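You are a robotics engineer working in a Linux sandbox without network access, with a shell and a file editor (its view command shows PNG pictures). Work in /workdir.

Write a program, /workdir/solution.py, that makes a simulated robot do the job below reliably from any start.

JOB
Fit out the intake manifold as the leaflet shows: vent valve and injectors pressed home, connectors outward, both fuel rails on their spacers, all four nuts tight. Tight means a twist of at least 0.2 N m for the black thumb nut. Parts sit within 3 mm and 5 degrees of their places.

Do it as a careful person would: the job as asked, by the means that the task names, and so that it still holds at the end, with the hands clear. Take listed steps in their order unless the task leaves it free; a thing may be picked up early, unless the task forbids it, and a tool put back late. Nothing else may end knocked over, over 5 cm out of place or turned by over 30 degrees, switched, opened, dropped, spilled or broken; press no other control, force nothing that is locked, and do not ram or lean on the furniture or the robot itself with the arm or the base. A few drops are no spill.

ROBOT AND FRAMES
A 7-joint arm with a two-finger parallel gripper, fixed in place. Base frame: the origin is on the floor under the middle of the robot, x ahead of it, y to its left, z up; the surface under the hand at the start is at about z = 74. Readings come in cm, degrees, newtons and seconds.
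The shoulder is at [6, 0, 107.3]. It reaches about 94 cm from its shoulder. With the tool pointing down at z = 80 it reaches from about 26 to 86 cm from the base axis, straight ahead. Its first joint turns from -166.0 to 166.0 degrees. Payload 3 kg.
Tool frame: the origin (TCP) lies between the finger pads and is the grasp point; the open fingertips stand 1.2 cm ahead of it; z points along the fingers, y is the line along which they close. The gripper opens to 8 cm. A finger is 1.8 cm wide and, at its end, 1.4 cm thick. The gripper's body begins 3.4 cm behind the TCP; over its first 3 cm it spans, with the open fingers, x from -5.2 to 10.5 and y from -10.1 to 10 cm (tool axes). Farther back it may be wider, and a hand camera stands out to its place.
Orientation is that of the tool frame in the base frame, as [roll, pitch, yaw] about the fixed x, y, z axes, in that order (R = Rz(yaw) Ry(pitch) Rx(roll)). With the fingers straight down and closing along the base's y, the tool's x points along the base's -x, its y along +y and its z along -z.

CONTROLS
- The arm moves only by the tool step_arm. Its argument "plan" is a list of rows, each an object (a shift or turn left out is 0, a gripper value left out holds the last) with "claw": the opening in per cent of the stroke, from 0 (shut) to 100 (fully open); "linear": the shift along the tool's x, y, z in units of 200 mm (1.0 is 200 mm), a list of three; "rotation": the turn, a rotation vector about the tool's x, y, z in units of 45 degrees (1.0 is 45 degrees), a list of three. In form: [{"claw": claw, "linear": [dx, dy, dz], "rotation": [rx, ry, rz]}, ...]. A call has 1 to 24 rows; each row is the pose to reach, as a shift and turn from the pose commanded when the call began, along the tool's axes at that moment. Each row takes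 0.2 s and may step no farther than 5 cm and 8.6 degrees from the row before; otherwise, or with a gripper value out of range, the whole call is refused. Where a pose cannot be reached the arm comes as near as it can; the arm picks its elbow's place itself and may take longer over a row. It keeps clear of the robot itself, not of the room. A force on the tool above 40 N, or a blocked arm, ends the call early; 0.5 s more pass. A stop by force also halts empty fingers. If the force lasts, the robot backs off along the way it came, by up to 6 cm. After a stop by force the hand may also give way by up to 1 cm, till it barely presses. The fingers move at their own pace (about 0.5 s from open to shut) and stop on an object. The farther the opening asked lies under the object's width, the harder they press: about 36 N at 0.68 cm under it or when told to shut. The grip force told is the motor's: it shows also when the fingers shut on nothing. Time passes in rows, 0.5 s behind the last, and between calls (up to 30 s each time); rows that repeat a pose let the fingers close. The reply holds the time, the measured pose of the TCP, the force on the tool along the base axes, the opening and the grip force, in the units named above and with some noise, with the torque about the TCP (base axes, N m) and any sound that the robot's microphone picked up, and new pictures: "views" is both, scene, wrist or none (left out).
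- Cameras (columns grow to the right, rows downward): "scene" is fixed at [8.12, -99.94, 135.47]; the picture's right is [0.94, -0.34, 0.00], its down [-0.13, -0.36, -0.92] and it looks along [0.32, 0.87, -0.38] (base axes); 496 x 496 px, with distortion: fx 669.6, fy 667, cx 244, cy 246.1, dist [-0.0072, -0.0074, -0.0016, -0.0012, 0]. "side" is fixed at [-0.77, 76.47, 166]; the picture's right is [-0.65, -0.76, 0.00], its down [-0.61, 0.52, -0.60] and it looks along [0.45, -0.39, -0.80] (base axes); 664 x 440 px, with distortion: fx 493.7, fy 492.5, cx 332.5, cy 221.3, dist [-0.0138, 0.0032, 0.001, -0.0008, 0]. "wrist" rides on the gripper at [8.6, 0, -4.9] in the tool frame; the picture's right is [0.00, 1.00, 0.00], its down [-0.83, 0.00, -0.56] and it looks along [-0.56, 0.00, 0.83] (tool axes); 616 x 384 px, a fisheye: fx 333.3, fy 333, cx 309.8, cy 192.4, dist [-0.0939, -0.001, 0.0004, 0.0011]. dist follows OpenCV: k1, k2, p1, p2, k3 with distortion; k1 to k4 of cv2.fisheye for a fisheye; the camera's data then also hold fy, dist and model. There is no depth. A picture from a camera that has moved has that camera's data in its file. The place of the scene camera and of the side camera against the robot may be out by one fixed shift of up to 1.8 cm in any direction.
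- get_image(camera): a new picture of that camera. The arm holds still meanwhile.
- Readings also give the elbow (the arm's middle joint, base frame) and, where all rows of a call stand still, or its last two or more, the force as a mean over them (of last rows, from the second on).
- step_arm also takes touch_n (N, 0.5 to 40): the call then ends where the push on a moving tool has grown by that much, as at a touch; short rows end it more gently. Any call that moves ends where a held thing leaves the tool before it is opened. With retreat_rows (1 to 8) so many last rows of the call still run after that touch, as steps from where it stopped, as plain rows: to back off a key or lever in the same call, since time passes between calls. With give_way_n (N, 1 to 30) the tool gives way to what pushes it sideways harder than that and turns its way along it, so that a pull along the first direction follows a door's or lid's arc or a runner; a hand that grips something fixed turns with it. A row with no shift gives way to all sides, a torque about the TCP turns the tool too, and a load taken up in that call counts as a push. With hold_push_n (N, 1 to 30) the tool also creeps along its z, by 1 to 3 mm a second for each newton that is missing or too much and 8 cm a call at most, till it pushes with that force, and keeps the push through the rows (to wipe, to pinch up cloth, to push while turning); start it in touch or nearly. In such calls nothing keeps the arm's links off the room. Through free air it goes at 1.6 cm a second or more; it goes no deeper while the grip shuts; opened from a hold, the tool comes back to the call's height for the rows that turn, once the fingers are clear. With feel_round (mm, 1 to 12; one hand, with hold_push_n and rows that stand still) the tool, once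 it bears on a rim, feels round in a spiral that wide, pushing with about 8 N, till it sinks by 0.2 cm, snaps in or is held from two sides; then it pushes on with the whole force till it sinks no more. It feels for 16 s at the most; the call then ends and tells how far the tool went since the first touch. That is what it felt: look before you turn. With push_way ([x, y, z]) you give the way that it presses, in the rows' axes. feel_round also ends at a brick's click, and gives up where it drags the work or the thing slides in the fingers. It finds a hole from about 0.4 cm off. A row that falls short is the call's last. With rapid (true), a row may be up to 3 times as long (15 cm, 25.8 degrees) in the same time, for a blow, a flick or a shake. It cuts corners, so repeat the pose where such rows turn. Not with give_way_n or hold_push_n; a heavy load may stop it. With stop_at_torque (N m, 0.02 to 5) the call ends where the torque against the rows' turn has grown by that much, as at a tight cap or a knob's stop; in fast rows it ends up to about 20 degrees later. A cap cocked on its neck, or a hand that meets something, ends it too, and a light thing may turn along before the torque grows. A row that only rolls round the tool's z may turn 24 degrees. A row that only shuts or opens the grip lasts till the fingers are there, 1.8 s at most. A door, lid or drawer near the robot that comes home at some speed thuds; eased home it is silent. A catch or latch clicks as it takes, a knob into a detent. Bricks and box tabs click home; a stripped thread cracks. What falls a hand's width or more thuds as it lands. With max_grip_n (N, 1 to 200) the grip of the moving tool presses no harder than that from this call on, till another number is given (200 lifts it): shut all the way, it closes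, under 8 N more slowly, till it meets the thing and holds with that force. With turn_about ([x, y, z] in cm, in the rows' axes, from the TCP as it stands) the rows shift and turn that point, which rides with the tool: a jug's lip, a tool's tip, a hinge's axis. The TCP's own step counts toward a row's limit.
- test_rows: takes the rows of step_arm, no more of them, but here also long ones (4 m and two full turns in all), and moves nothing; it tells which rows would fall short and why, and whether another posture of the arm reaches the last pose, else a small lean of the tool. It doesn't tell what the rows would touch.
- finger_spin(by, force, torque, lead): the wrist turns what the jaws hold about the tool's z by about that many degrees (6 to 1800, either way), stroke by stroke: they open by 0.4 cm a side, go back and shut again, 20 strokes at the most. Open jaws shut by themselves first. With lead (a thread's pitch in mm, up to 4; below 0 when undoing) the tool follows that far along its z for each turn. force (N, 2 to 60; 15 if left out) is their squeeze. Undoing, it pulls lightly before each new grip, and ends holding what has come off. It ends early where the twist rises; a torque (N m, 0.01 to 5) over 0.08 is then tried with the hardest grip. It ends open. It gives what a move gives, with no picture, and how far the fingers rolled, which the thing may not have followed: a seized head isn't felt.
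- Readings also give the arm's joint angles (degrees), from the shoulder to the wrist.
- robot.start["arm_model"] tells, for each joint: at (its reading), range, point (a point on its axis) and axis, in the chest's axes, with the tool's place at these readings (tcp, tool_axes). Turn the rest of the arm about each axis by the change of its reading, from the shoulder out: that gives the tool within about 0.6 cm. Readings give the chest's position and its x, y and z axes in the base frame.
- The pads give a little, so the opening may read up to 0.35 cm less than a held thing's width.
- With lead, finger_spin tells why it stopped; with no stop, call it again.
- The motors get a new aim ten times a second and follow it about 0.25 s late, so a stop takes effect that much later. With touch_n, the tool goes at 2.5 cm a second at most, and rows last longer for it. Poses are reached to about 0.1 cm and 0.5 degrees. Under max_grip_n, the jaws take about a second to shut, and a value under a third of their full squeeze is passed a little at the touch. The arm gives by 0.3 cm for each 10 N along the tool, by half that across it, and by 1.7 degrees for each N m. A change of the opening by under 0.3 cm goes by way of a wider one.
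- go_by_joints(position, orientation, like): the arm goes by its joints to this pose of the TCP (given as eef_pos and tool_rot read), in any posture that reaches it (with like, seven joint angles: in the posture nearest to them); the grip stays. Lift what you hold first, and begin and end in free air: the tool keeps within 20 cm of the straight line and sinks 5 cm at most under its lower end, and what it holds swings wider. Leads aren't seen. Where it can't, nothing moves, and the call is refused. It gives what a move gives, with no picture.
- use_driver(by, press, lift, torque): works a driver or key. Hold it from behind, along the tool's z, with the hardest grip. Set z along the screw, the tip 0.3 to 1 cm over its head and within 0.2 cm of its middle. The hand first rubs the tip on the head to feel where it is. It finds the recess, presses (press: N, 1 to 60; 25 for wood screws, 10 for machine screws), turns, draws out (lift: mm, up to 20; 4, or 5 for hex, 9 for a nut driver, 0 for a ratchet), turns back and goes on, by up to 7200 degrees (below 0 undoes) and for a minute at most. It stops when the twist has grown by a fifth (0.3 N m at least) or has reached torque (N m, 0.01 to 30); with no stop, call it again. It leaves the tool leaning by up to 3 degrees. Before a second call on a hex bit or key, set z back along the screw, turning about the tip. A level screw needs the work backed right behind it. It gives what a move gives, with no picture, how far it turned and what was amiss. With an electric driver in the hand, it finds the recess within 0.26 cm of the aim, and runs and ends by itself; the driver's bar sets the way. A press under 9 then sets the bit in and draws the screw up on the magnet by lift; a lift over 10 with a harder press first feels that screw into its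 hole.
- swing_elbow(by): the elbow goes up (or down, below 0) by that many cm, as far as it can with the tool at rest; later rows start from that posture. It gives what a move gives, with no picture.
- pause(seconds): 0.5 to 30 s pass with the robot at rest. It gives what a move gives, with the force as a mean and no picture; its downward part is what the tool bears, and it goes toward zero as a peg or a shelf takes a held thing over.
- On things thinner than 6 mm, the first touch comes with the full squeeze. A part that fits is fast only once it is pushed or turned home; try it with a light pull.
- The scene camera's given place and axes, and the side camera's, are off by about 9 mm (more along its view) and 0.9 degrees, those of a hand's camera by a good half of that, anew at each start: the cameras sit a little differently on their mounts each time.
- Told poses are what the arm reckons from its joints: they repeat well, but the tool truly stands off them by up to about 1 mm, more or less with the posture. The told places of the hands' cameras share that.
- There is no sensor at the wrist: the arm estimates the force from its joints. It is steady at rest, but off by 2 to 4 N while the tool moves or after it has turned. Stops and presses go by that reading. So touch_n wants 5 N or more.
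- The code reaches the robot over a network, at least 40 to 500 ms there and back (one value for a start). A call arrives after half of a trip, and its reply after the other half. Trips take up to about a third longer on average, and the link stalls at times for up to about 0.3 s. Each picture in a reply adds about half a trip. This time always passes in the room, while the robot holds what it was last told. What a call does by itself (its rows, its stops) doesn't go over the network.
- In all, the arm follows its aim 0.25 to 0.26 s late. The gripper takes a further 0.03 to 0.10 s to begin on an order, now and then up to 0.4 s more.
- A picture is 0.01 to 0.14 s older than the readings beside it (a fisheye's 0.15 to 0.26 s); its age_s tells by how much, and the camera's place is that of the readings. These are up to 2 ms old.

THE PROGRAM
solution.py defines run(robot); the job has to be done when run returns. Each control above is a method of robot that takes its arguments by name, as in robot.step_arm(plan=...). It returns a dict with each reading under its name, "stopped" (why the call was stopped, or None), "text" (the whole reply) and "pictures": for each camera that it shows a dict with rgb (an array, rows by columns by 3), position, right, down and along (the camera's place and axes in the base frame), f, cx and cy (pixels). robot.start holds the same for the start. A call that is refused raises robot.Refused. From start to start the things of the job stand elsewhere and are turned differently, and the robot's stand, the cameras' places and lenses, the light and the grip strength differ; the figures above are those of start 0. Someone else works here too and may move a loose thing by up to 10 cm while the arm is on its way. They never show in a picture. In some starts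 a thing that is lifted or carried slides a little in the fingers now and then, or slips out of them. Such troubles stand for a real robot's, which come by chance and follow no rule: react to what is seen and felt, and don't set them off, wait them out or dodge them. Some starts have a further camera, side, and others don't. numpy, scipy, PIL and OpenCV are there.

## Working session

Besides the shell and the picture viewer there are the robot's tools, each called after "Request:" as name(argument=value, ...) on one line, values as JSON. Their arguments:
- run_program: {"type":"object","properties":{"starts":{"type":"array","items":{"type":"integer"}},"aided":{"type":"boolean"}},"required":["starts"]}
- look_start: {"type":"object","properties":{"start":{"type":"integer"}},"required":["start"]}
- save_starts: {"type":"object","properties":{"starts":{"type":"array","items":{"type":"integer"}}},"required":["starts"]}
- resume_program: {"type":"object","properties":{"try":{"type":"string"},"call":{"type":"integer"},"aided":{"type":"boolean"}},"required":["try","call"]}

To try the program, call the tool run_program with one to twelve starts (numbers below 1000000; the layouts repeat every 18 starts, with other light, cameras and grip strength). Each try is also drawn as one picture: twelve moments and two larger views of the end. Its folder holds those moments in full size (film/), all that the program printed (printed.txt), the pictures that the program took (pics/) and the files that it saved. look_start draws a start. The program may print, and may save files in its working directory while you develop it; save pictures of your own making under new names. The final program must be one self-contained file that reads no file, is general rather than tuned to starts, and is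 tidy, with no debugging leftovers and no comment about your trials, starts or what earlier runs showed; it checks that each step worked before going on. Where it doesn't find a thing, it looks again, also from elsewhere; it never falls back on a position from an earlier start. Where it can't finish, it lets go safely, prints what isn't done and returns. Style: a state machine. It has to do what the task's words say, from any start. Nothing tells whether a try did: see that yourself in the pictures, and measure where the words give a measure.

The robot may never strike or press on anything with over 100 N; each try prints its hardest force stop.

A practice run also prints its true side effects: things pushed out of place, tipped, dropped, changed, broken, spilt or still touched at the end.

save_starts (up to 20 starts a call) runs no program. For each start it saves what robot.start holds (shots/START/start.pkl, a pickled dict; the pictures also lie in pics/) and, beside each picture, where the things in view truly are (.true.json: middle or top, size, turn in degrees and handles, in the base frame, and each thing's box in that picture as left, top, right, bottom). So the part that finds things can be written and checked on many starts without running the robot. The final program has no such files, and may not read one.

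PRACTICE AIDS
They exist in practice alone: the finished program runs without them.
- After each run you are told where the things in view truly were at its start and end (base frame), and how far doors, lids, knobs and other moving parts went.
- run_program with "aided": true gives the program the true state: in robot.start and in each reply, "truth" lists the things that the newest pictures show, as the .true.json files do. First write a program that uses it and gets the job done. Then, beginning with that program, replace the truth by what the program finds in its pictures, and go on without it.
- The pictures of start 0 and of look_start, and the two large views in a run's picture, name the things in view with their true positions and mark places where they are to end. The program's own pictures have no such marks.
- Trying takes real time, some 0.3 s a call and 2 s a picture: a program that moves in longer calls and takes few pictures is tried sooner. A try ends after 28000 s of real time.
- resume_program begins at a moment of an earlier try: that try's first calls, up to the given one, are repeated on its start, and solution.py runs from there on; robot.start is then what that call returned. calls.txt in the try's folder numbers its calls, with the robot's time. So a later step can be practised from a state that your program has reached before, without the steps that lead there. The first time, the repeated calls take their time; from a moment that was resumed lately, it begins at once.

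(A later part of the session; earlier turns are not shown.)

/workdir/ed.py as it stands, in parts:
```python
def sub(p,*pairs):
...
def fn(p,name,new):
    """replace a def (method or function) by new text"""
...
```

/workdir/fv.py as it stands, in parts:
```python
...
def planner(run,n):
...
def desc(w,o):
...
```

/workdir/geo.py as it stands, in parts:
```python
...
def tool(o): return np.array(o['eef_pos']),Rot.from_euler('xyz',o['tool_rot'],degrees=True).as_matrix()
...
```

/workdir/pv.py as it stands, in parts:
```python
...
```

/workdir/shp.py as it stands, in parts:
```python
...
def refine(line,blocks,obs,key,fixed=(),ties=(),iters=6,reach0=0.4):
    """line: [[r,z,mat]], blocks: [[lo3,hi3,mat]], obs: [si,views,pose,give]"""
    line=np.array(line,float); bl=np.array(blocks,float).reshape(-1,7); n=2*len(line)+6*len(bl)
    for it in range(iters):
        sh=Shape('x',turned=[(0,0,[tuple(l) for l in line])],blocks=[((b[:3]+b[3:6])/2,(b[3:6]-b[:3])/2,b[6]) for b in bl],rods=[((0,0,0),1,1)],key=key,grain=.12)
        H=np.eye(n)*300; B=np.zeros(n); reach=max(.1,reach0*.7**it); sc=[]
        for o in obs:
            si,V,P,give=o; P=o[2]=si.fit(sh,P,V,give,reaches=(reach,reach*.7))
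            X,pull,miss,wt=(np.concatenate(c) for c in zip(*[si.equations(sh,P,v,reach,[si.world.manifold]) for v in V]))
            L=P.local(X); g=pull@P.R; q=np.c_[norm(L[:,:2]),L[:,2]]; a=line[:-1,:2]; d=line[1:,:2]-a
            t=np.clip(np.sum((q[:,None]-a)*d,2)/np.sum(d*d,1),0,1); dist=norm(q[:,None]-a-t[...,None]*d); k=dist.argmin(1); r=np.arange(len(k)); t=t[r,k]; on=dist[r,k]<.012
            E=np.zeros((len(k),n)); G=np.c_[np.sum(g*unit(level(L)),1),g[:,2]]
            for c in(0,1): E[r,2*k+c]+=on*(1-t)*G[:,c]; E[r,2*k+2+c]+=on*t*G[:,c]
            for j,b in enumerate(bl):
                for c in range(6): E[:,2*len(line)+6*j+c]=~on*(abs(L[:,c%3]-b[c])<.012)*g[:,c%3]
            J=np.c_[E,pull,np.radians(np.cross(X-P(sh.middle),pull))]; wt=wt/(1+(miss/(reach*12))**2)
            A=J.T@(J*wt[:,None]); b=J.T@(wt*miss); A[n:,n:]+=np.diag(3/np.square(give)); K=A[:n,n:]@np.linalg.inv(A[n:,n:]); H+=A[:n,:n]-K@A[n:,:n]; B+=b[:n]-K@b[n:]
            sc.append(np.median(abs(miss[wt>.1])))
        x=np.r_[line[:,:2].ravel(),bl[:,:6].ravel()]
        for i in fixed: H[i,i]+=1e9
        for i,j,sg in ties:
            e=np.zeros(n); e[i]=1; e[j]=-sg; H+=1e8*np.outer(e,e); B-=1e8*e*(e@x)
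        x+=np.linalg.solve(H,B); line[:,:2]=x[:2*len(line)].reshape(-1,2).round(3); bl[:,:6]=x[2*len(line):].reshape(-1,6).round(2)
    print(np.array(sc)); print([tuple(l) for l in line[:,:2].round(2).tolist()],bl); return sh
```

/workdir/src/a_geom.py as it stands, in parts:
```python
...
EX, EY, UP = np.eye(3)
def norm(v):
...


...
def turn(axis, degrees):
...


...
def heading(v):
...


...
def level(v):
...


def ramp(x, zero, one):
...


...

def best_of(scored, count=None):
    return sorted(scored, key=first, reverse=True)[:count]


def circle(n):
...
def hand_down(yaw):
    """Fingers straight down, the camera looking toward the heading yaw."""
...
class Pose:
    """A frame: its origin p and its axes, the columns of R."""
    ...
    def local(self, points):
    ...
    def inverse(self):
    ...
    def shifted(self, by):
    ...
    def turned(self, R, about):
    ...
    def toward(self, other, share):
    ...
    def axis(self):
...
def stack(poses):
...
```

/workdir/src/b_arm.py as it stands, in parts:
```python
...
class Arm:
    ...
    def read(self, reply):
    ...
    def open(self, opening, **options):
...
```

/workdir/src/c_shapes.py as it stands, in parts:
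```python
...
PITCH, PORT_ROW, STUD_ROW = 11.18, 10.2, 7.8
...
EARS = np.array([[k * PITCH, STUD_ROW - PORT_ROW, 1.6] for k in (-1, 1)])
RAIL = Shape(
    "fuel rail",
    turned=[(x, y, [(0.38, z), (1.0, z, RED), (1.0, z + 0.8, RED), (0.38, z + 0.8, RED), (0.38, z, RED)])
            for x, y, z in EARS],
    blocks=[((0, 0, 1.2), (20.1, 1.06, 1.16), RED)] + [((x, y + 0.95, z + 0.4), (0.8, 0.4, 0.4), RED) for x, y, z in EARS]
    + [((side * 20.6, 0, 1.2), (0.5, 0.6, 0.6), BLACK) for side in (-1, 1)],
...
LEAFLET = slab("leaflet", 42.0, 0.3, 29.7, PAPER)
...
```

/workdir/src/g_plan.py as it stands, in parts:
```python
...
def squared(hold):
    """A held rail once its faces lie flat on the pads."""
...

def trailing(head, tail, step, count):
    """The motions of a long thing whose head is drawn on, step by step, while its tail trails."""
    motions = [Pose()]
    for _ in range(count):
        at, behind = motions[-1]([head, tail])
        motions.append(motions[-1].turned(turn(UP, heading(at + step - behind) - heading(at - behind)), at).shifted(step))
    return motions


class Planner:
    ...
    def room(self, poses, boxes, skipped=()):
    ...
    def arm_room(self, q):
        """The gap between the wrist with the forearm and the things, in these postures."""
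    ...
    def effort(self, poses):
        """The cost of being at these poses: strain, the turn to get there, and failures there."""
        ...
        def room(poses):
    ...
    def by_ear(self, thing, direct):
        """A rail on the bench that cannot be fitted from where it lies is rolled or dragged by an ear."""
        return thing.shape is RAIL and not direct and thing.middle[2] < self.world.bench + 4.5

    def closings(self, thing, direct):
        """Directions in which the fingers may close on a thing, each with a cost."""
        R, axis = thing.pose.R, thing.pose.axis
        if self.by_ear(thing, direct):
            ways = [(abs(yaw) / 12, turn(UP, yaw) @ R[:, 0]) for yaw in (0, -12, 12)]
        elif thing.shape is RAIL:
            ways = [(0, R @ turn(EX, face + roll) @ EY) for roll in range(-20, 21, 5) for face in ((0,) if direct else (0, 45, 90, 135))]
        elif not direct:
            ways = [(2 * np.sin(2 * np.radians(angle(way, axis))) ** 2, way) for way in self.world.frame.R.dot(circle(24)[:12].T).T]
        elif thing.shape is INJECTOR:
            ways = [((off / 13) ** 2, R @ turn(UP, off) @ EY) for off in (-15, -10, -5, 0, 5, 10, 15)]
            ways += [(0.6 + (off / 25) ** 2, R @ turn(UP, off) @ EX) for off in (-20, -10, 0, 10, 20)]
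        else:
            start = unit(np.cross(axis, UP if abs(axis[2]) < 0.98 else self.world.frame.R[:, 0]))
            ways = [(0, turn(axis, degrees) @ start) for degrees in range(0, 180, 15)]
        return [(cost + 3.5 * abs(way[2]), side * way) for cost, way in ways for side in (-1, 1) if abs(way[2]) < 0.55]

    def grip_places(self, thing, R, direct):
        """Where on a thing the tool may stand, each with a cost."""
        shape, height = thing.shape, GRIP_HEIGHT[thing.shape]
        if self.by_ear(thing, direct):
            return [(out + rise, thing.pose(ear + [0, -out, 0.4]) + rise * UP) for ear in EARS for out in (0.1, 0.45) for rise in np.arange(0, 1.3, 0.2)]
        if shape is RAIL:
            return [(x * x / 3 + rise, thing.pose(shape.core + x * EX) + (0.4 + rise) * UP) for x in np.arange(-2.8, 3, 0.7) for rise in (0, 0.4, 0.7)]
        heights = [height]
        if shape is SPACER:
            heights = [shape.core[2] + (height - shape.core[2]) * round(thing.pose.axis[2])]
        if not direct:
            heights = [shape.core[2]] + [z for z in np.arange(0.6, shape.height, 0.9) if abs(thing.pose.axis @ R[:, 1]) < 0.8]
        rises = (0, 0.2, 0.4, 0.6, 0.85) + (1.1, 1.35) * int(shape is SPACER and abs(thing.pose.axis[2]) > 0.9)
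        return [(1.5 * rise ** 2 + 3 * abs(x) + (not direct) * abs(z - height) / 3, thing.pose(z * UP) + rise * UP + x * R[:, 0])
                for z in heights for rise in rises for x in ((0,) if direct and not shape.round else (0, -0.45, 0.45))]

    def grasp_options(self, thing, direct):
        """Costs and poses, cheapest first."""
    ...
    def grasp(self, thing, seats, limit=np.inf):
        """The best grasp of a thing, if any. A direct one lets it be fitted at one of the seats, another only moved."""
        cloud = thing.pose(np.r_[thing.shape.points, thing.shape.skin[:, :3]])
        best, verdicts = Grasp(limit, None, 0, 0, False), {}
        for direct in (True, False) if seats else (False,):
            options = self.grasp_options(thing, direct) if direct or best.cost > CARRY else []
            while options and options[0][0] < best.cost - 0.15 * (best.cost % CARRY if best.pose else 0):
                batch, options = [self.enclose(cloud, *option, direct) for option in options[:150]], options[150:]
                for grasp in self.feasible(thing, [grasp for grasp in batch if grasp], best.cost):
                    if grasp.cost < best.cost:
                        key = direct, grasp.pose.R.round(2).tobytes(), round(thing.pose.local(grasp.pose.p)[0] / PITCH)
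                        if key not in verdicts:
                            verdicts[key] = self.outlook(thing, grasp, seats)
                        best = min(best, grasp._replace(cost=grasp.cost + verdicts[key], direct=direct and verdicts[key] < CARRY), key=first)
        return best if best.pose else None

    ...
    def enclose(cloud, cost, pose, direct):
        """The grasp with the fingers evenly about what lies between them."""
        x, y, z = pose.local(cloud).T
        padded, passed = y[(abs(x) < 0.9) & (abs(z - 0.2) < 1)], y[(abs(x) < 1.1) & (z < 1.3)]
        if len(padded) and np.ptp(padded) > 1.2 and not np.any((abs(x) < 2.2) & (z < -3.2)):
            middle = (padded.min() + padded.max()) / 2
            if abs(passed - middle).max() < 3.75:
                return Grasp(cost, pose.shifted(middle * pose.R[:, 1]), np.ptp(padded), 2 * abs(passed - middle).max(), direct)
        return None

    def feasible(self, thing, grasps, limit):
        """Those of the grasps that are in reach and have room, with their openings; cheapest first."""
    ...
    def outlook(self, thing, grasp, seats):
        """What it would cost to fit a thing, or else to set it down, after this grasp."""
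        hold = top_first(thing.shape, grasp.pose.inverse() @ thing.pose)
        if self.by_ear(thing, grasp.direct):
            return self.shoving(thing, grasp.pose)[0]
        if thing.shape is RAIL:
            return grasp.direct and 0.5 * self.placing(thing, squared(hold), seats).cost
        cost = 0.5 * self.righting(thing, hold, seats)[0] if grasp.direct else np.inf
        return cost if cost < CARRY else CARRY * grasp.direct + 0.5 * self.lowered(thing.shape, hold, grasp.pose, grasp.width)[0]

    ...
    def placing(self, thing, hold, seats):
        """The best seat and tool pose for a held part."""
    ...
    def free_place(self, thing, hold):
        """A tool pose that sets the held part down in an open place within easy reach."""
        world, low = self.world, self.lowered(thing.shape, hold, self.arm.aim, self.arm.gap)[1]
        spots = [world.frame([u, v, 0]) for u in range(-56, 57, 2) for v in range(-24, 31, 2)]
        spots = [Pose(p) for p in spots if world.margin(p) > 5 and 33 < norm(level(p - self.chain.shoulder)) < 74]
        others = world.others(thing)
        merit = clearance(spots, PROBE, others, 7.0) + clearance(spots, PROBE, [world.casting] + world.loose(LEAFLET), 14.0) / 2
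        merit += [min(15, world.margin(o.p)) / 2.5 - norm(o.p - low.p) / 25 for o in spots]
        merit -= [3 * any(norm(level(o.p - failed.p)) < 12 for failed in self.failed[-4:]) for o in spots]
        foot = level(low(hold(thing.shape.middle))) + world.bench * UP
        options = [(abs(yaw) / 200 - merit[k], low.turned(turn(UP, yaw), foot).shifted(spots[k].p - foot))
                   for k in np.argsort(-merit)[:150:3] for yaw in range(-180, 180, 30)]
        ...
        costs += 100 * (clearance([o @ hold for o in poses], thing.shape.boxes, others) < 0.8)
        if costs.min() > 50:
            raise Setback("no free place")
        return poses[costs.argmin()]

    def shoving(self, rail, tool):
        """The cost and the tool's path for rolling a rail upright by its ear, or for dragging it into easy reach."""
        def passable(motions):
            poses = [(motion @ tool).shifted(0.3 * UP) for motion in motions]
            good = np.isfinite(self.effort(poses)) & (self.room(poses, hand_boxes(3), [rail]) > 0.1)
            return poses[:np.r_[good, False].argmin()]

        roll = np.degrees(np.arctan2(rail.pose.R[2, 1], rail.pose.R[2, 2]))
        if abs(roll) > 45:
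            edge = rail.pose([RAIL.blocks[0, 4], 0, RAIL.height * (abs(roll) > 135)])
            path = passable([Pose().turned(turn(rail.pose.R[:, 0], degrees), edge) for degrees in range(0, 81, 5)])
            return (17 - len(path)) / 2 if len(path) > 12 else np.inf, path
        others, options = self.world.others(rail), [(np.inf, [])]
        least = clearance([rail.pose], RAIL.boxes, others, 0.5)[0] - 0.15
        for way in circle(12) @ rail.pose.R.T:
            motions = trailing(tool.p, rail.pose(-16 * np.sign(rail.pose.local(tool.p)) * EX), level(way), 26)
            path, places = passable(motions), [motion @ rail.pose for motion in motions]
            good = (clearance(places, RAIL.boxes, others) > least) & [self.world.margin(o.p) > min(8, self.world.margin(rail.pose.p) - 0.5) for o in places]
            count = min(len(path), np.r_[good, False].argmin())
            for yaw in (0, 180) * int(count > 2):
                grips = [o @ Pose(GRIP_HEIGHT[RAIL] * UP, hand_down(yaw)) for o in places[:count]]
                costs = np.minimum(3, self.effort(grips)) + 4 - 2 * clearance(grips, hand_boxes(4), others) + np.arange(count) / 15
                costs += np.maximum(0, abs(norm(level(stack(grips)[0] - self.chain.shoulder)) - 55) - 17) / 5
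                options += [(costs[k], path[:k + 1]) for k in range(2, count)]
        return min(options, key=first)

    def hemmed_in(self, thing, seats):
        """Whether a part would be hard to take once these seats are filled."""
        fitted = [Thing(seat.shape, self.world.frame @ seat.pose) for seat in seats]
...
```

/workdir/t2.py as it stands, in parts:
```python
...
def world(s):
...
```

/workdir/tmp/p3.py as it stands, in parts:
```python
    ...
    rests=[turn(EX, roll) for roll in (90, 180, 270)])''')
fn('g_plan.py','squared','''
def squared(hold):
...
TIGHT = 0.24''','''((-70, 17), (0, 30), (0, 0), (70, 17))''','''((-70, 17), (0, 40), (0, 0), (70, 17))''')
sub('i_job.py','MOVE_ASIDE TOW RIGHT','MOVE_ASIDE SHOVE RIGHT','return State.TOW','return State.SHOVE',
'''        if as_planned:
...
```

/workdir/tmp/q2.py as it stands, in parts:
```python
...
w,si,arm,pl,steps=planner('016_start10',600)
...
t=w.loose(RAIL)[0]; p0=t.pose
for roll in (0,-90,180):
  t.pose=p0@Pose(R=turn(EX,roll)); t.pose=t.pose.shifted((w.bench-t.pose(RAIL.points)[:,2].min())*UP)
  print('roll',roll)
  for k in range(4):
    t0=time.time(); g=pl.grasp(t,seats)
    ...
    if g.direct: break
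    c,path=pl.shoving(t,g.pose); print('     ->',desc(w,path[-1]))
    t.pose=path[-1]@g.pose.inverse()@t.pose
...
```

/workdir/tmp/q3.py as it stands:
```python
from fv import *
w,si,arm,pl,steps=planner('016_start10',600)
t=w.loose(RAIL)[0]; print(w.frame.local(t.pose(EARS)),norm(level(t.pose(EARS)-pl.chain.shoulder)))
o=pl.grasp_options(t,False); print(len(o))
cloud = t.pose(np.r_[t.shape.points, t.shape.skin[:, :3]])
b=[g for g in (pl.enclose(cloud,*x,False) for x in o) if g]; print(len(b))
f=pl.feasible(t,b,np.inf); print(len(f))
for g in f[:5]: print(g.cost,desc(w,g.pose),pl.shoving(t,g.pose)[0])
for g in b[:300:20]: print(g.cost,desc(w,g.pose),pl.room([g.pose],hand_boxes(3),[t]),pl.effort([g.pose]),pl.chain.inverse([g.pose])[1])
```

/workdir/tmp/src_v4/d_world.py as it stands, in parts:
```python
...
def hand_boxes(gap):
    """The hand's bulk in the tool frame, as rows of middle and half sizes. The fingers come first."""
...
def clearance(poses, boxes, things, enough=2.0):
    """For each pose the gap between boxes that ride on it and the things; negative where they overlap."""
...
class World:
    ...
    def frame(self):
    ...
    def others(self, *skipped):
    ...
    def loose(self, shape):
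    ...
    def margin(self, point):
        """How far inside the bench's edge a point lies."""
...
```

```bash
cd /workdir && python3 - <<'EOF'
from ed import *
sub('g_plan.py','''        x, y, z = pose.local(cloud).T
''','''        x, y, z = pose.local(cloud[norm(cloud - pose.p) < 8]).T
''')
EOF
python3 tmp/q3.py | head -12; python3 tmp/q2.py
```

```text
[[39.24 23.97  1.59]
 [16.88 24.13  1.59]] [95.42 83.28]
1608
468
0
8.100010016675814 [39.2 24.1  2. ] h-90 p0 r0 [0.79] [inf] [inf]
8.349392732725196 [39.2 24.1  2.2] h-90 p-9 r0 [0.85] [inf] [inf]
8.499392732725196 [39.2 24.4  2. ] h-90 p-9 r0 [0.65] [inf] [inf]
8.549392732725197 [39.2 24.1  2.4] h89 p-9 r0 [1.05] [inf] [inf]
8.697540880873344 [39.2 24.1  2.4] h89 p-19 r0 [0.96] [inf] [inf]
8.744454461120258 [39.2 24.1  2.2] h89 p-29 r0 [0.25] [inf] [inf]
8.850010016675814 [39.2 24.4  2.4] h-90 p0 r0 [1.19] [inf] [inf]
roll 0
none
roll -90
none
roll 180
none
```

```bash
cd /workdir && cat >> tmp/q3.py <<'EOF'
print('near'); seen=set()
for g in b:
    d=desc(w,g.pose)
    if w.frame.local(g.pose.p)[0]<20 and d.split(']')[1] not in seen:
        seen.add(d.split(']')[1]); q,s=pl.chain.inverse([g.pose]); print('%.1f'%g.cost,d,pl.room([g.pose],hand_boxes(3),[t]),s,pl.arm_room(q))
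L=w.loose(LEAFLET)[0]; print(w.frame.local(L.pose([[-21,0,0],[21,0,0],[21,0,29.7]])), w.frame.local(pl.chain.shoulder))
EOF
python3 tmp/q3.py | sed -n '/near/,$p' | head -50; python3 pv.py 016_start10 508,511 2
```

```text
near
8.1 [16.9 24.2  2. ] h-90 p0 r0 [-1.81] [inf] [-6.75]
8.1 [16.9 24.2  2. ] h89 p0 r0 [-0.05] [inf] [-6.76]
8.1 [16.9 24.2  2. ] h-90 p-9 r0 [-1.39] [inf] [-7.65]
8.1 [16.9 24.2  2. ] h-90 p9 r0 [-2.97] [inf] [-6.91]
8.1 [16.9 24.2  2. ] h89 p-9 r0 [-1.07] [inf] [-6.91]
8.1 [16.9 24.2  2. ] h89 p9 r0 [-1.14] [inf] [-7.65]
8.3 [16.9 24.2  2. ] h-90 p19 r0 [-1.] [inf] [-0.]
8.3 [16.9 24.2  2. ] h89 p-19 r0 [-0.5] [0.08] [-0.]
8.5 [16.9 24.2  2.2] h-90 p-19 r0 [-2.4] [inf] [-42.78]
8.5 [16.9 24.2  2.2] h89 p19 r0 [-2.03] [inf] [-42.78]
8.5 [16.9 24.2  2. ] h-90 p-29 r0 [-2.85] [inf] [-30.74]
8.5 [16.9 24.2  2. ] h89 p29 r0 [-2.85] [inf] [-30.74]
8.7 [16.9 24.2  2.2] h-90 p29 r0 [0.7] [inf] [-1.75]
8.7 [16.9 24.2  2.2] h89 p-29 r0 [-1.44] [0.] [-1.75]
9.2 [16.9 24.6  2. ] h-90 p39 r0 [-0.36] [inf] [-3.58]
9.2 [16.9 24.6  2. ] h89 p39 r0 [-5.03] [inf] [-10.04]
9.7 [16.9 24.6  2. ] h89 p49 r0 [-3.13] [inf] [1.28]
9.9 [16.9 24.2  2.6] h-90 p49 r0 [-2.8] [inf] [-2.35]
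10.5 [16.9 24.2  2.6] h89 p59 r0 [-3.03] [inf] [-6.84]
10.7 [16.9 24.2  2.8] h-90 p59 r0 [-5.23] [inf] [-2.09]
[[-21.77  25.86   0.  ]
 [ 20.23  26.15   0.  ]
 [ 20.13  40.37  26.08]] [-21.01 -50.02  33.22]
```

View /workdir/v/a.png

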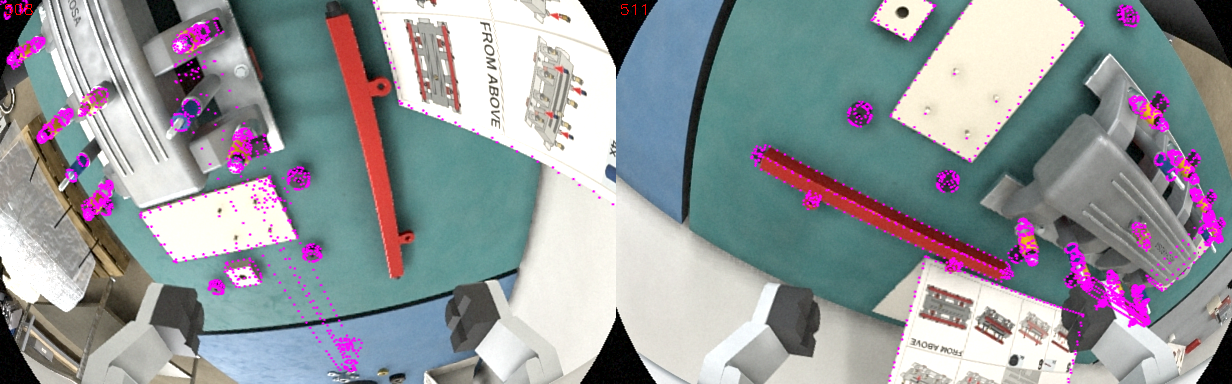

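```bash
cd /workdir && python3 - <<'EOF'
from ed import *
import re
sub('g_plan.py','''        if self.by_ear(thing, direct):
            ways = [(abs(yaw) / 12, turn(UP, yaw) @ R[:, 0]) for yaw in (0, -12, 12)]
''','''        if self.by_ear(thing, direct):
            ways = [(abs(yaw) / 15 + abs(roll) / 20, turn(np.cross(UP, R[:, 0]), roll) @ turn(UP, yaw) @ R[:, 0])
                    for yaw in (0, -15, 15) for roll in (0, -12, 12)]
            ways += [(0, R @ turn(EX, roll) @ EY) for roll in range(-21, 22, 7) if axis[2] > 0.7]
''','''        if self.by_ear(thing, direct):
            return [(out + rise, thing.pose(ear + [0, -out, 0.4]) + rise * UP) for ear in EARS for out in (0.1, 0.45) for rise in np.arange(0, 1.3, 0.2)]
        if shape is RAIL:
            return [(x * x / 3 + rise, thing.pose(shape.core + x * EX) + (0.4 + rise) * UP) for x in np.arange(-2.8, 3, 0.7) for rise in (0, 0.4, 0.7)]
''','''        if shape is RAIL:
            if abs(R[:, 1] @ thing.pose.R[:, 0]) > 0.7:
                spots = [(out, ear + [0, -out, 0.4]) for ear in EARS for out in (0.1, 0.45)]
            elif self.by_ear(thing, direct):
                spots = [(0, shape.core + x * EX) for x in np.arange(-19.5, 20, 1.3)]
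            else:
                spots = [(x * x / 3, shape.core + x * EX) for x in np.arange(-2.8, 3, 0.7)]
            return [(cost + rise, thing.pose(spot) + (0.4 + rise) * UP) for cost, spot in spots for rise in (0, 0.4, 0.7)]
''','''        """A rail on the bench that cannot be fitted from where it lies is rolled or dragged by an ear."""''',
'''        """A rail on the bench that cannot be fitted from where it lies is rolled or dragged, not lifted."""''',
'''            motions = trailing(tool.p, rail.pose(-16 * np.sign(rail.pose.local(tool.p)) * EX), level(way), 26)
''','''            motions = trailing(tool.p, tail, level(way), 26)
''','''        others, options = self.world.others(rail), [(np.inf, [])]
''','''        others, options, x = self.world.others(rail), [(np.inf, [])], rail.pose.local(tool.p)[0]
        tail = rail.pose(-170 * x / (x * x + 1) * EX + 200 * (abs(x) < 1) * EX)  # the point that stays still when it is pushed sideways
''','self.room(poses, hand_boxes(3), [rail]) > 0.1','self.room(poses, hand_boxes(2.6), [rail]) > 0.1')
for f in ('g_plan.py','i_job.py'):
    s=open('src/'+f).read(); open('src/'+f,'w').write(s.replace('by_ear','is_shoved'))
sub('g_plan.py','rail.pose(-170 * x / (x * x + 1) * EX + 200 * (abs(x) < 1) * EX)','rail.pose(-170 / np.copysign(abs(x) + 0.5, x) * EX)')
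EOF
python3 tmp/q2.py
```

```text
roll 0
  16.5 False [24.1 21.6  2.2] h0 p-9 r14 2.3 3.8 28.1s
     -> [23.1 19.8  2.5] h1 p-9 r14
     rail [27.03 20.08 -0.04] -178.131916424955 0
  3.3 True [26.3 19.9  2.2] h1 p-9 r14 2.3 3.2 4.3s
roll -90
none
roll 180
none
```

```bash
cd /workdir && python3 - <<'EOF'
from ed import *
sub('g_plan.py','''        if self.is_shoved(thing, direct):
            ways = [(abs(yaw) / 15 + abs(roll) / 20, turn(np.cross(UP, R[:, 0]), roll) @ turn(UP, yaw) @ R[:, 0])
                    for yaw in (0, -15, 15) for roll in (0, -12, 12)]
            ways += [(0, R @ turn(EX, roll) @ EY) for roll in range(-21, 22, 7) if axis[2] > 0.7]
        elif thing.shape is RAIL:
            ways = [(0, R @ turn(EX, face + roll) @ EY) for roll in range(-20, 21, 5) for face in ((0,) if direct else (0, 45, 90, 135))]
''','''        if thing.shape is RAIL:  # across its faces, or along it on an ear
            ways = [(0, R @ turn(EX, face + roll) @ EY) for roll in range(-20, 21, 5) for face in ((0,) if direct else (0, 90))]
            ways += [(abs(yaw) / 15 + abs(roll) / 20, turn(np.cross(UP, R[:, 0]), roll) @ turn(UP, yaw) @ R[:, 0])
                     for yaw in (0, -15, 15) for roll in (0, -12, 12) if self.is_shoved(thing, direct)]
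''','return self.shoving(thing, grasp.pose)[0]','return 0.5 * self.shoving(thing, grasp.pose)[0]')
fn('g_plan.py','shoving','''
    def shoving(self, rail, tool):
        """The cost and the tool's path for rolling a rail upright by an ear, or for dragging it into easy reach."""
        def passable(motions):
            poses = [(motion @ tool).shifted(0.3 * UP) for motion in motions]
            good = np.isfinite(self.effort(poses)) & (self.room(poses, hand_boxes(2.6), [rail]) > 0.1)
            return poses[:np.r_[good, False].argmin()]

        pose, others, options = rail.pose, self.world.others(rail), [(np.inf, [])]
        rolled, x = pose.axis[2] < 0.7, pose.local(tool.p)[0]
        if rolled and abs(tool.R[:, 1] @ pose.R[:, 0]) > 0.7:
            edge = pose([0, RAIL.blocks[0, 4], RAIL.height * (pose.axis[2] < -0.7)])
            path = passable([Pose().turned(turn(pose.R[:, 0], degrees), edge) for degrees in range(0, 81, 5)])
            return 17 - len(path) if len(path) > 12 else np.inf, path
        tail = pose(-170 / np.copysign(abs(x) + 0.5, x) * EX)  # the point that stays still under a sideways push
        least = clearance([pose], RAIL.boxes, others, 0.5)[0] - 0.15, min(8, self.world.margin(pose.p) - 0.5)
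        for way in circle(12) @ turn(UP, -heading(pose.R[:, 0])):
            motions = trailing(tool.p, tail, way, 26)
            path, places = passable(motions), [motion @ pose for motion in motions]
            gaps = np.c_[clearance(places, RAIL.boxes, others), [self.world.margin(o.p) for o in places]]
            count = min(len(path), np.r_[np.all(gaps > least, 1), False].argmin())
            for yaw in (0, 180) * int(count > 2):
                grips = [Pose(o(RAIL.core) + 0.4 * UP, hand_down(heading(o.R[:, 0]) + yaw)) for o in places[:count]]
                costs = np.minimum(3, self.effort(grips)) + 4 - clearance(grips, hand_boxes(4), others, 4.0) + 8 * rolled
                costs += np.maximum(0, abs(norm(level(stack(grips)[0] - self.chain.shoulder)) - 55) - 17) / 5
                options += [(costs[k] + k / 15, path[:k + 1]) for k in range(2, count)]
        return min(options, key=first)
''')
EOF
python3 tmp/q2.py
```

```text
roll 0
  14.4 False [24.1 21.5  2.2] h0 p-9 r15 2.3 3.2 32.8s
     -> [27.6 19.5  2.5] h2 p-9 r15
     rail [31.49 19.82 -0.04] -177.56869721107427 0
  13.1 False [23.7 19.4  2.3] h2 p-9 r9 2.3 3.6 39.5s
     -> [23.8 17.4  2.6] h6 p-9 r9
     rail [31.52 18.37 -0.04] -173.52315244730943 0
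  5.0 True [29.5 18.   2.2] h-173 p9 r-14 2.3 3.2 6.6s
roll -90
  17.9 False [24.1 20.4  2.1] h0 p-9 r10 2.5 3.8 22.1s
     -> [27.6 18.4  2.4] h2 p-9 r10
     rail [31.42 19.83  1.06] -177.43994109471072 -90
  16.6 False [23.7 18.3  1.9] h2 p-9 r5 2.4 4.0 29.5s
     -> [24.8 16.6  2.2] h6 p-9 r5
     rail [32.38 18.63  1.06] -173.7643269107938 -90
  16.8 False [20.9 16.2  1.5] h6 p0 r0 2.4 3.2 27.9s
     -> [22.9 16.4  1.8] h6 p0 r0
     rail [34.36 18.9   1.06] -173.5389920237352 -90
  16.9 False [22.9 16.4  1.9] h-173 p0 r-5 2.4 3.8 28.1s
     -> [20.9 16.1  2.2] h-173 p0 r-5
     rail [32.38 18.63  1.06] -173.7400671306976 -90
roll 180
  18.4 False [24.1 21.6  2.2] h0 p-9 r15 2.3 3.2 27.6s
     -> [27.6 19.5  2.5] h2 p-9 r15
     rail [31.49 19.82  2.4 ] -177.56982688571108 180
  17.0 False [21.1 18.2  1.9] h2 p0 r4 4.6 6.0 35.5s
     -> [21.2 16.2  2.2] h6 p0 r4
     rail [31.42 18.61  2.4 ] -173.18971533814354 180
  15.8 False [22.4 17.5  1.6] h6 p-9 r0 2.1 3.6 37.2s
     -> [24.2 16.7  1.9] h9 p-9 r0
     rail [33.21 18.17  2.4 ] -170.94519650081477 -180
  16.7 False [21.7 16.3  2.3] h9 p0 r0 2.1 3.6 38.8s
     -> [20.4 17.9  2.6] h5 p0 r0
     rail [32.04 18.96  2.4 ] -174.7017424915312 -180
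```

```bash
cd /workdir && python3 - <<'EOF'
from ed import *
fn('g_plan.py','shoving','''
    def awkwardness(self, rail, places):
        """Roughly what it would cost to take a rail by its middle in each of these places."""
        grips = [Pose(o(RAIL.core) + 0.9 * UP, hand_down(heading(o.R[:, 0]) + yaw) @ turn(EX, roll))
                 for o in places for yaw in (0, 180) for roll in (0, -12, 12)]
        reach = norm(level(stack(grips)[0] - self.chain.shoulder))
        gaps = clearance(grips, hand_boxes(4), self.world.others(rail), 3.0)
        costs = np.minimum(5, self.effort(grips)) + (3 - gaps) / 2 + 4 * ramp(gaps, 1, 0) + np.maximum(0, abs(reach - 55) - 20) / 3
        return costs.reshape(len(places), -1).min(1)

    def shoving(self, rail, tool):
        """The cost and the tool's path for rolling a rail upright by an ear, or for dragging it into easy reach."""
        def passable(motions):
            poses = [(motion @ tool).shifted(0.3 * UP) for motion in motions]
            return poses[:leading(np.isfinite(self.effort(poses)) & (self.room(poses, hand_boxes(2.6), [rail]) > 0.1))]

        pose, others, options = rail.pose, self.world.others(rail), [(np.inf, [])]
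        rolled, x = pose.axis[2] < 0.7, pose.local(tool.p)[0]
        if rolled and abs(tool.R[:, 1] @ pose.R[:, 0]) > 0.7:
            edge = pose([0, RAIL.blocks[0, 4], RAIL.height * (pose.axis[2] < -0.7)])
            path = passable([Pose().turned(turn(pose.R[:, 0], degrees), edge) for degrees in range(0, 81, 5)])
            return 17 - len(path) if len(path) > 12 else np.inf, path
        tail = pose(-170 / np.copysign(abs(x) + 0.5, x) * EX)  # the point that stays still under a sideways push
        least = clearance([pose], RAIL.boxes, others, 0.5)[0] - 0.15, min(8, self.world.margin(pose.p) - 0.5)
        for way in circle(8) @ turn(UP, -heading(pose.R[:, 0])):
            motions = trailing(tool.p, tail, 1.3 * way, 20)
            places = [motion @ pose for motion in motions]
            gaps = np.c_[clearance(places, RAIL.boxes, others), [self.world.margin(o.p) for o in places]]
            path = passable(motions[:leading(np.all(gaps > least, 1))])
            costs = self.awkwardness(rail, places[:len(path)]) + 8 * rolled
            options += [(costs[k] + k / 12, path[:k + 1]) for k in range(2, len(path))]
        return min(options, key=first)
''')
sub('a_geom.py','''def best_of(''','''def leading(flags):
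    """How many flags are set before the first that is not."""
    return np.r_[flags, False].argmin()


def best_of(''')
sub('g_plan.py','''                        key = direct, grasp.pose.R.round(2).tobytes(), round(thing.pose.local(grasp.pose.p)[0] / PITCH)
''','''                        dragged = self.is_shoved(thing, direct) and abs(grasp.pose.R[:, 1] @ thing.pose.R[:, 0]) < 0.7
                        key = direct, dragged or grasp.pose.R.round(2).tobytes(), round(thing.pose.local(grasp.pose.p)[0] / 6)
''')
EOF
python3 tmp/q2.py
```

```text
roll 0
  15.4 False [24.1 21.5  2.2] h0 p-9 r15 2.3 3.2 30.4s
     -> [26.  19.7  2.5] h2 p-9 r15
     rail [29.86 19.97 -0.04] -177.85381495297764 0
  6.0 True [27.1 19.7  2.2] h2 p-9 r14 2.3 3.2 7.3s
roll -90
  18.7 False [24.1 20.4  2.1] h0 p-9 r10 2.5 3.8 19.5s
     -> [26.9 17.6  2.4] h3 p-9 r10
     rail [30.69 19.14  1.06] -176.4336557237147 -90
  18.7 False [28.2 17.7  2.1] h3 p-9 r10 2.5 3.8 22.4s
     -> [26.2 19.4  2.4] h1 p-9 r10
     rail [28.78 20.78  1.06] -178.26448258799752 -90
  17.9 False [23.6 19.3  2.1] h1 p-9 r9 2.5 3.8 21.2s
     -> [25.5 17.5  2.4] h4 p-9 r9
     rail [30.59 19.29  1.06] -175.03055030241228 -90
  18.7 False [28.1 17.8  2.1] h4 p-9 r9 2.5 3.8 22.6s
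     -> [25.1 20.3  2.4] h2 p-9 r9
     rail [27.67 21.68  1.06] -177.7549722314828 -90
roll 180
  19.4 False [24.1 21.6  2.2] h0 p-9 r15 2.3 3.2 25.8s
     -> [26.  19.7  2.5] h2 p-9 r15
     rail [29.86 19.97  2.4 ] -177.85439244748665 180
  17.8 False [23.4 19.7  2. ] h2 p-9 r9 2.3 3.6 29.3s
     -> [25.3 17.9  2.3] h5 p-9 r9
     rail [31.74 18.61  2.4 ] -174.27317578103148 180
  19.7 False [29.2 18.2  2.2] h-174 p9 r-14 2.3 3.2 30.7s
     -> [31.2 16.6  2.5] h-172 p9 r-14
     rail [33.74 17.05  2.4 ] -172.39085838097853 180
  18.2 False [28.6 16.3  2.3] h-172 p9 r-9 2.3 3.6 29.6s
     -> [26.5 17.9  2.6] h-175 p9 r-9
     rail [31.7  18.37  2.4 ] -175.2892885343019 180
```

```bash
cd /workdir && python3 - <<'EOF'
from ed import *
fn('g_plan.py','is_shoved','')
sub('g_plan.py','''if self.is_shoved(thing, direct)]''','''if not direct]''',
'''            elif self.is_shoved(thing, direct):
                spots = [(0, shape.core + x * EX) for x in np.arange(-19.5, 20, 1.3)]
            else:
                spots = [(x * x / 3, shape.core + x * EX) for x in np.arange(-2.8, 3, 0.7)]
''','''            else:
                spots = [(x * x / 3, shape.core + x * EX) for x in np.arange(-2.8, 3, 0.7)]
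                spots += [(0, shape.core + side * x * EX) for x in np.arange(4, 20, 1.4) for side in (-1, 1) if not direct]
''','''dragged = self.is_shoved(thing, direct) and''','''dragged = is_shoved(thing, grasp) and''',
'''        if self.is_shoved(thing, grasp.direct):''','''        if is_shoved(thing, grasp):''',
'''            return grasp.direct and 0.5 * self.placing(thing, squared(hold), seats).cost''',
'''            return 0.5 * self.placing(thing, squared(hold), seats).cost if grasp.direct else 3''',
'''def trailing(''','''def is_shoved(thing, grasp):
    """A rail is lifted only by its middle; from elsewhere it is rolled or dragged."""
    return thing.shape is RAIL and abs(thing.pose.local(grasp.pose.p)[0]) > 3.4


def trailing(''')
sub('i_job.py','planner.is_shoved(thing, grasp.direct)','is_shoved(thing, grasp)')
s=open('tmp/q2.py').read()
s=s.replace("c,path=pl.shoving(t,g.pose);","arm.aim=g.pose; arm.gap=2.3; path=pl.shoving(t,g.pose)[1] if is_shoved(t,g) else [pl.free_place(t,squared(g.pose.inverse()@t.pose))];")
open('tmp/q2.py','w').write(s)
EOF
python3 tmp/q2.py
```

```text
roll 0
  15.4 False [24.  21.5  2.2] h0 p-9 r15 2.3 3.2 33.2s
     -> [25.9 19.7  2.5] h2 p-9 r15
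     rail [29.86 19.98 -0.04] -177.8055686478559 0
  6.0 True [27.1 19.7  2.2] h2 p-9 r14 2.3 3.2 7.6s
roll -90
  18.7 False [24.  20.4  2.1] h0 p-9 r10 2.5 3.8 22.1s
     -> [26.8 17.6  2.4] h3 p-9 r10
     rail [30.68 19.15  1.06] -176.3563576642234 -90
  15.3 False [28.7 17.7  2.1] h3 p-9 r10 2.5 3.8 24.4s
     -> [-37.7  20.8   2.1] h33 p-9 r0
     rail [-36.56  22.84   1.06] -146.35638657750778 -80
  11.0 False [-35.9  21.8   1.5] h33 p0 r0 2.3 3.8 15.2s
     -> [-36.   22.    1.5] h33 p0 r0
     rail [-36.68  23.02   1.06] -146.356325810106 -90
  11.0 False [-36.   22.    1.5] h33 p0 r0 2.3 3.8 15.1s
     -> [-36.   22.    1.5] h33 p0 r0
     rail [-36.68  23.02   1.06] -146.35626504624156 -90
roll 180
  19.4 False [24.  21.6  2.2] h0 p-9 r15 2.3 3.2 26.0s
     -> [25.9 19.7  2.5] h2 p-9 r15
     rail [29.86 19.98  2.4 ] -177.80616716440932 180
  16.6 False [27.1 19.7  2.2] h2 p-9 r14 2.3 3.2 28.3s
     -> [-38.9  19.4   2.2] h32 p-9 r0
     rail [-36.64  21.02   2.4 ] -147.80621110146546 -165
  11.0 False [-36.6  21.    1.6] h32 p0 r0 2.1 3.6 23.2s
     -> [-36.6  23.    1.6] h32 p0 r0
     rail [-36.62  22.99   2.4 ] -147.80614657884425 180
  11.0 False [-36.6  23.    1.6] h32 p0 r0 2.1 3.6 24.1s
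     -> [-36.6  23.    1.6] h32 p0 r0
     rail [-36.62  22.99   2.4 ] -147.80608205101063 180
```

```bash
cd /workdir && cat > tmp/q3.py <<'EOF'
from fv import *
w,si,arm,pl,steps=planner('016_start10',600)
t=w.loose(RAIL)[0]
for roll in (-90,180):
  for yaw in (-146,34):
    t.pose=w.frame@Pose([-36.6,23,0],turn(UP,yaw)@turn(EX,roll)); t.pose=t.pose.shifted((w.bench-t.pose(RAIL.points)[:,2].min())*UP)
    o=[x for x in pl.grasp_options(t,False) if abs(x[1].R[:,1]@t.pose.R[:,0])>.7]
    cloud = t.pose(np.r_[t.shape.points, t.shape.skin[:, :3]])
    b=[g for g in (pl.enclose(cloud,*x,False) for x in o) if g]
    f=pl.feasible(t,b,np.inf); print(roll,yaw,len(o),len(b),len(f))
    seen={}
    for g in f:
        k=desc(w,g.pose).split(']')[1],round(t.pose.local(g.pose.p)[0]/6)
        if k not in seen: c,p=pl.shoving(t,g.pose); seen[k]=(g.cost+c/2,g.cost,len(p),desc(w,g.pose))
    for x in sorted(seen.values())[:4]: print('   ',x)
EOF
python3 tmp/q3.py
```

```text
-90 -146 2592 1376 894
    (np.float64(inf), np.float64(8.155524254202321), 5, '[-44.8  15.1   4. ] h124 p0 r0')
    (np.float64(inf), np.float64(8.202843000410391), 4, '[-44.8  15.1   4. ] h124 p9 r0')
    (np.float64(inf), np.float64(8.20917746061289), 7, '[-44.8  15.1   4. ] h124 p-9 r0')
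    (np.float64(inf), np.float64(8.366355863921136), 9, '[-44.8  15.1   4. ] h124 p-19 r0')
-90 34 2592 1376 804
    (np.float64(inf), np.float64(8.15468474709479), 8, '[-47.   18.4   4. ] h123 p0 r0')
    (np.float64(inf), np.float64(8.203006651003257), 10, '[-47.   18.4   4. ] h123 p9 r0')
    (np.float64(inf), np.float64(8.2076060818121), 7, '[-47.   18.4   4. ] h123 p-9 r0')
    (np.float64(inf), np.float64(8.362907241015986), 6, '[-47.   18.4   4. ] h123 p-19 r0')
180 -146 72 24 36
    (np.float64(inf), np.float64(8.855635774844647), 6, '[-44.5  14.7   1.5] h124 p0 r0')
    (np.float64(inf), np.float64(8.94573589473997), 4, '[-44.5  14.7   1.5] h124 p9 r0')
    (np.float64(inf), np.float64(8.95249639975996), 8, '[-44.5  14.7   1.5] h124 p-9 r0')
    (np.float64(inf), np.float64(9.5260636036629), 4, '[-44.5  14.7   1.5] h-55 p-9 r0')
180 34 72 24 36
    (np.float64(inf), np.float64(8.8545859587541), 9, '[-47.3  18.8   1.5] h123 p0 r0')
    (np.float64(inf), np.float64(8.95045695156545), 7, '[-47.3  18.8   1.5] h123 p-9 r0')
    (np.float64(inf), np.float64(8.978916839708258), 11, '[-47.3  18.8   1.5] h123 p9 r0')
    (np.float64(inf), np.float64(9.497873806463609), 5, '[-47.3  18.8   1.5] h-56 p0 r0')
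```

```bash
cd /workdir && cat > tmp/q4.py <<'EOF'
from fv import *
w,si,arm,pl,steps=planner('016_start10',600)
t=w.loose(RAIL)[0]
for roll,yaw in ((-90,34),(-90,-146),(180,34)):
    t.pose=w.frame@Pose([-36.6,23,0],turn(UP,yaw)@turn(EX,roll)); t.pose=t.pose.shifted((w.bench-t.pose(RAIL.points)[:,2].min())*UP)
    o=[x for x in pl.grasp_options(t,False) if abs(x[1].R[:,1]@t.pose.R[:,0])>.999]
    cloud = t.pose(np.r_[t.shape.points, t.shape.skin[:, :3]])
    b=[g for g in (pl.enclose(cloud,*x,False) for x in o) if g]
    f=pl.feasible(t,b,np.inf); print(roll,yaw,len(o),len(b),len(f))
    seen={}
    for g in f:
        k=desc(w,g.pose).split(']')[1],round(t.pose.local(g.pose.p)[0]/6)
        if k not in seen:
            c,p=pl.shoving(t,g.pose); nxt=p[-2].toward(p[-1],2) if len(p)>1 else g.pose; q,s=pl.chain.inverse([nxt]); seen[k]=1
            print('   ',len(p),desc(w,g.pose),desc(w,nxt),pl.room([nxt],hand_boxes(2.6),[t]),s,pl.arm_room(q))
EOF
python3 tmp/q4.py
```

```text
-90 34 288 288 180
    8 [-47.   18.4   4. ] h123 p0 r0 [-45.3  15.9   4.7] h123 p-39 r0 [0.03] [0.21] [2.]
    10 [-47.   18.4   4. ] h123 p9 r0 [-44.9  15.3   4.4] h123 p-39 r0 [-0.45] [0.25] [2.]
    7 [-47.   18.4   4. ] h123 p-9 r0 [-45.5  16.2   4.7] h123 p-44 r0 [-0.12] [0.44] [2.]
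    6 [-47.   18.4   4. ] h123 p-19 r0 [-45.7  16.5   4.8] h123 p-49 r0 [-0.39] [inf] [2.]
    4 [-47.   18.4   4. ] h123 p-29 r0 [-46.2  17.2   4.7] h123 p-49 r0 [-0.41] [inf] [2.]
    6 [-47.   18.4   4. ] h-56 p-9 r0 [-45.7  16.5   4.8] h-56 p19 r0 [2.] [inf] [2.]
    4 [-47.   18.4   4. ] h-56 p0 r0 [-46.2  17.2   4.7] h-56 p19 r0 [2.] [0.64] [2.]
    3 [-47.   18.4   4. ] h-56 p9 r0 [-46.4  17.5   4.7] h-56 p24 r0 [2.] [inf] [2.]
    2 [-47.   18.4   4. ] h123 p-39 r0 [-46.6  17.8   4.6] h123 p-49 r0 [-0.57] [0.61] [2.]
    1 [-47.   18.4   4. ] h-56 p19 r0 [-47.   18.4   4. ] h-56 p19 r0 [2.] [0.59] [2.]
-90 -146 288 288 180
    5 [-44.8  15.1   4. ] h124 p0 r0 [-45.8  16.6   4.8] h124 p24 r0 [2.] [inf] [2.]
    4 [-44.8  15.1   4. ] h124 p9 r0 [-45.6  16.3   4.7] h124 p29 r0 [2.] [inf] [2.]
    7 [-44.8  15.1   4. ] h124 p-9 r0 [-46.2  17.3   4.7] h124 p24 r0 [2.] [inf] [2.]
    9 [-44.8  15.1   4. ] h124 p-19 r0 [-46.6  17.9   4.5] h124 p24 r0 [2.] [inf] [2.]
    2 [-44.8  15.1   4. ] h124 p19 r0 [-45.1  15.7   4.6] h124 p29 r0 [2.] [inf] [2.]
    10 [-44.8  15.1   4. ] h124 p-29 r0 [-46.9  18.2   4.4] h124 p19 r0 [2.] [inf] [2.]
    4 [-44.8  15.1   4. ] h-55 p-9 r0 [-45.6  16.3   4.7] h-55 p-29 r0 [2.] [inf] [2.]
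    5 [-44.8  15.1   4. ] h-55 p0 r0 [-45.8  16.6   4.8] h-55 p-24 r0 [2.] [inf] [2.]
    2 [-44.8  15.1   4. ] h-55 p-19 r0 [-45.1  15.7   4.6] h-55 p-29 r0 [2.] [inf] [2.]
    7 [-44.8  15.1   4. ] h-55 p9 r0 [-46.2  17.3   4.7] h-55 p-24 r0 [2.] [inf] [2.]
180 34 24 24 36
    9 [-47.3  18.8   1.5] h123 p0 r0 [-46.1  17.1   3.9] h123 p-44 r0 [-0.27] [0.4] [2.]
    7 [-47.3  18.8   1.5] h123 p-9 r0 [-46.4  17.6   3.6] h123 p-44 r0 [-0.58] [0.38] [2.]
    11 [-47.3  18.8   1.5] h123 p9 r0 [-45.7  16.6   4.1] h123 p-44 r0 [-0.23] [0.43] [2.]
    5 [-47.3  18.8   1.5] h-56 p0 r0 [-46.7  18.    3.2] h-56 p24 r0 [1.72] [inf] [2.]
    7 [-47.3  18.8   1.5] h-56 p-9 r0 [-46.4  17.6   3.6] h-56 p24 r0 [2.] [inf] [2.]
    3 [-47.3  18.8   1.5] h-56 p9 r0 [-47.   18.4   2.7] h-56 p24 r0 [1.22] [inf] [2.]
```

```bash
cd /workdir && python3 - <<'EOF'
from ed import *
fn('g_plan.py','awkwardness','''
    def awkwardness(self, rail, places):
        """Roughly what it would cost, in each of these places, to take a rail by its middle or to roll it upright."""
        rolled = places[0].axis[2] < 0.7
        if rolled:
            grips = [Pose(level(ear) + (self.world.bench + 3) * UP, hand_down(heading(o.R[:, 0]) - 90) @ turn(EY, pitch))
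                     for o in places for ear in o(EARS) for pitch in (-20, 20, 60)]
        else:
            grips = [Pose(o(RAIL.core) + 0.9 * UP, hand_down(heading(o.R[:, 0]) + yaw) @ turn(EX, roll))
                     for o in places for yaw in (0, 180) for roll in (0, -12, 12)]
        reach = norm(level(stack(grips)[0] - self.chain.shoulder))
        gaps = clearance(grips, hand_boxes(4), self.world.others(rail), 3.0)
        costs = np.minimum(6, self.effort(grips)) + (3 - gaps) / 2 + 4 * ramp(gaps, 1, 0) + np.maximum(0, abs(reach - 55) - 20) / 3
        return costs.reshape(len(places), -1, 3 if rolled else 1).max(2).min(1)
''')
sub('g_plan.py','''            costs = self.awkwardness(rail, places[:len(path)]) + 8 * rolled
            options += [(costs[k] + k / 12, path[:k + 1]) for k in range(2, len(path))]
''','''            costs = self.awkwardness(rail, places[:len(path) + 1]) + 8 * rolled
            options += [(costs[k] + k / 12, path[:k + 1]) for k in range(2, len(path))]
''','''        if costs.min() > 50:
''','''        if thing.shape is RAIL:
            costs += 2 * self.awkwardness(thing, [o @ hold for o in poses])
        if costs.min() > 50:
''','for rise in (0, 0.4, 0.7)]','for rise in (0, 0.4, 0.8)]')
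s=open('tmp/q2.py').read()
s=s.replace("for roll in (0,-90,180)","for roll in (180,)").replace('range(4)','range(6)')
open('tmp/q2.py','w').write(s)
EOF
python3 tmp/q2.py
```

```text
roll 180
  20.4 False [24.  21.5  2.3] h0 p-9 r15 2.3 3.8 28.1s
     -> [25.9 19.7  2.6] h2 p-9 r15
     rail [29.86 19.98  2.4 ] -177.80467327338917 180
  15.9 False [27.8 19.8  2.3] h2 p-9 r14 2.3 3.8 30.7s
     -> [-45.9  10.6   2.3] h62 p-9 r0
     rail [-45.04  12.55   2.4 ] -117.80471721047535 -165
  9.8 False [-48.    1.5   1.6] h152 p-19 r0 2.0 3.4 20.5s
     -> [-51.7   3.4   4.2] h152 p54 r0
     rail [-47.79  14.     1.06] -117.80471721047532 -105
  9.5 False [-51.2   3.2   4.3] h152 p-39 r0 2.0 3.4 8.7s
     -> [-56.5   5.9   3. ] h152 p39 r0
     rail [-48.71  14.49  -0.04] -117.80471721047535 -10
  0.1 True [-48.7  14.5   1.6] h62 p0 r0 2.1 3.6 0.6s
```

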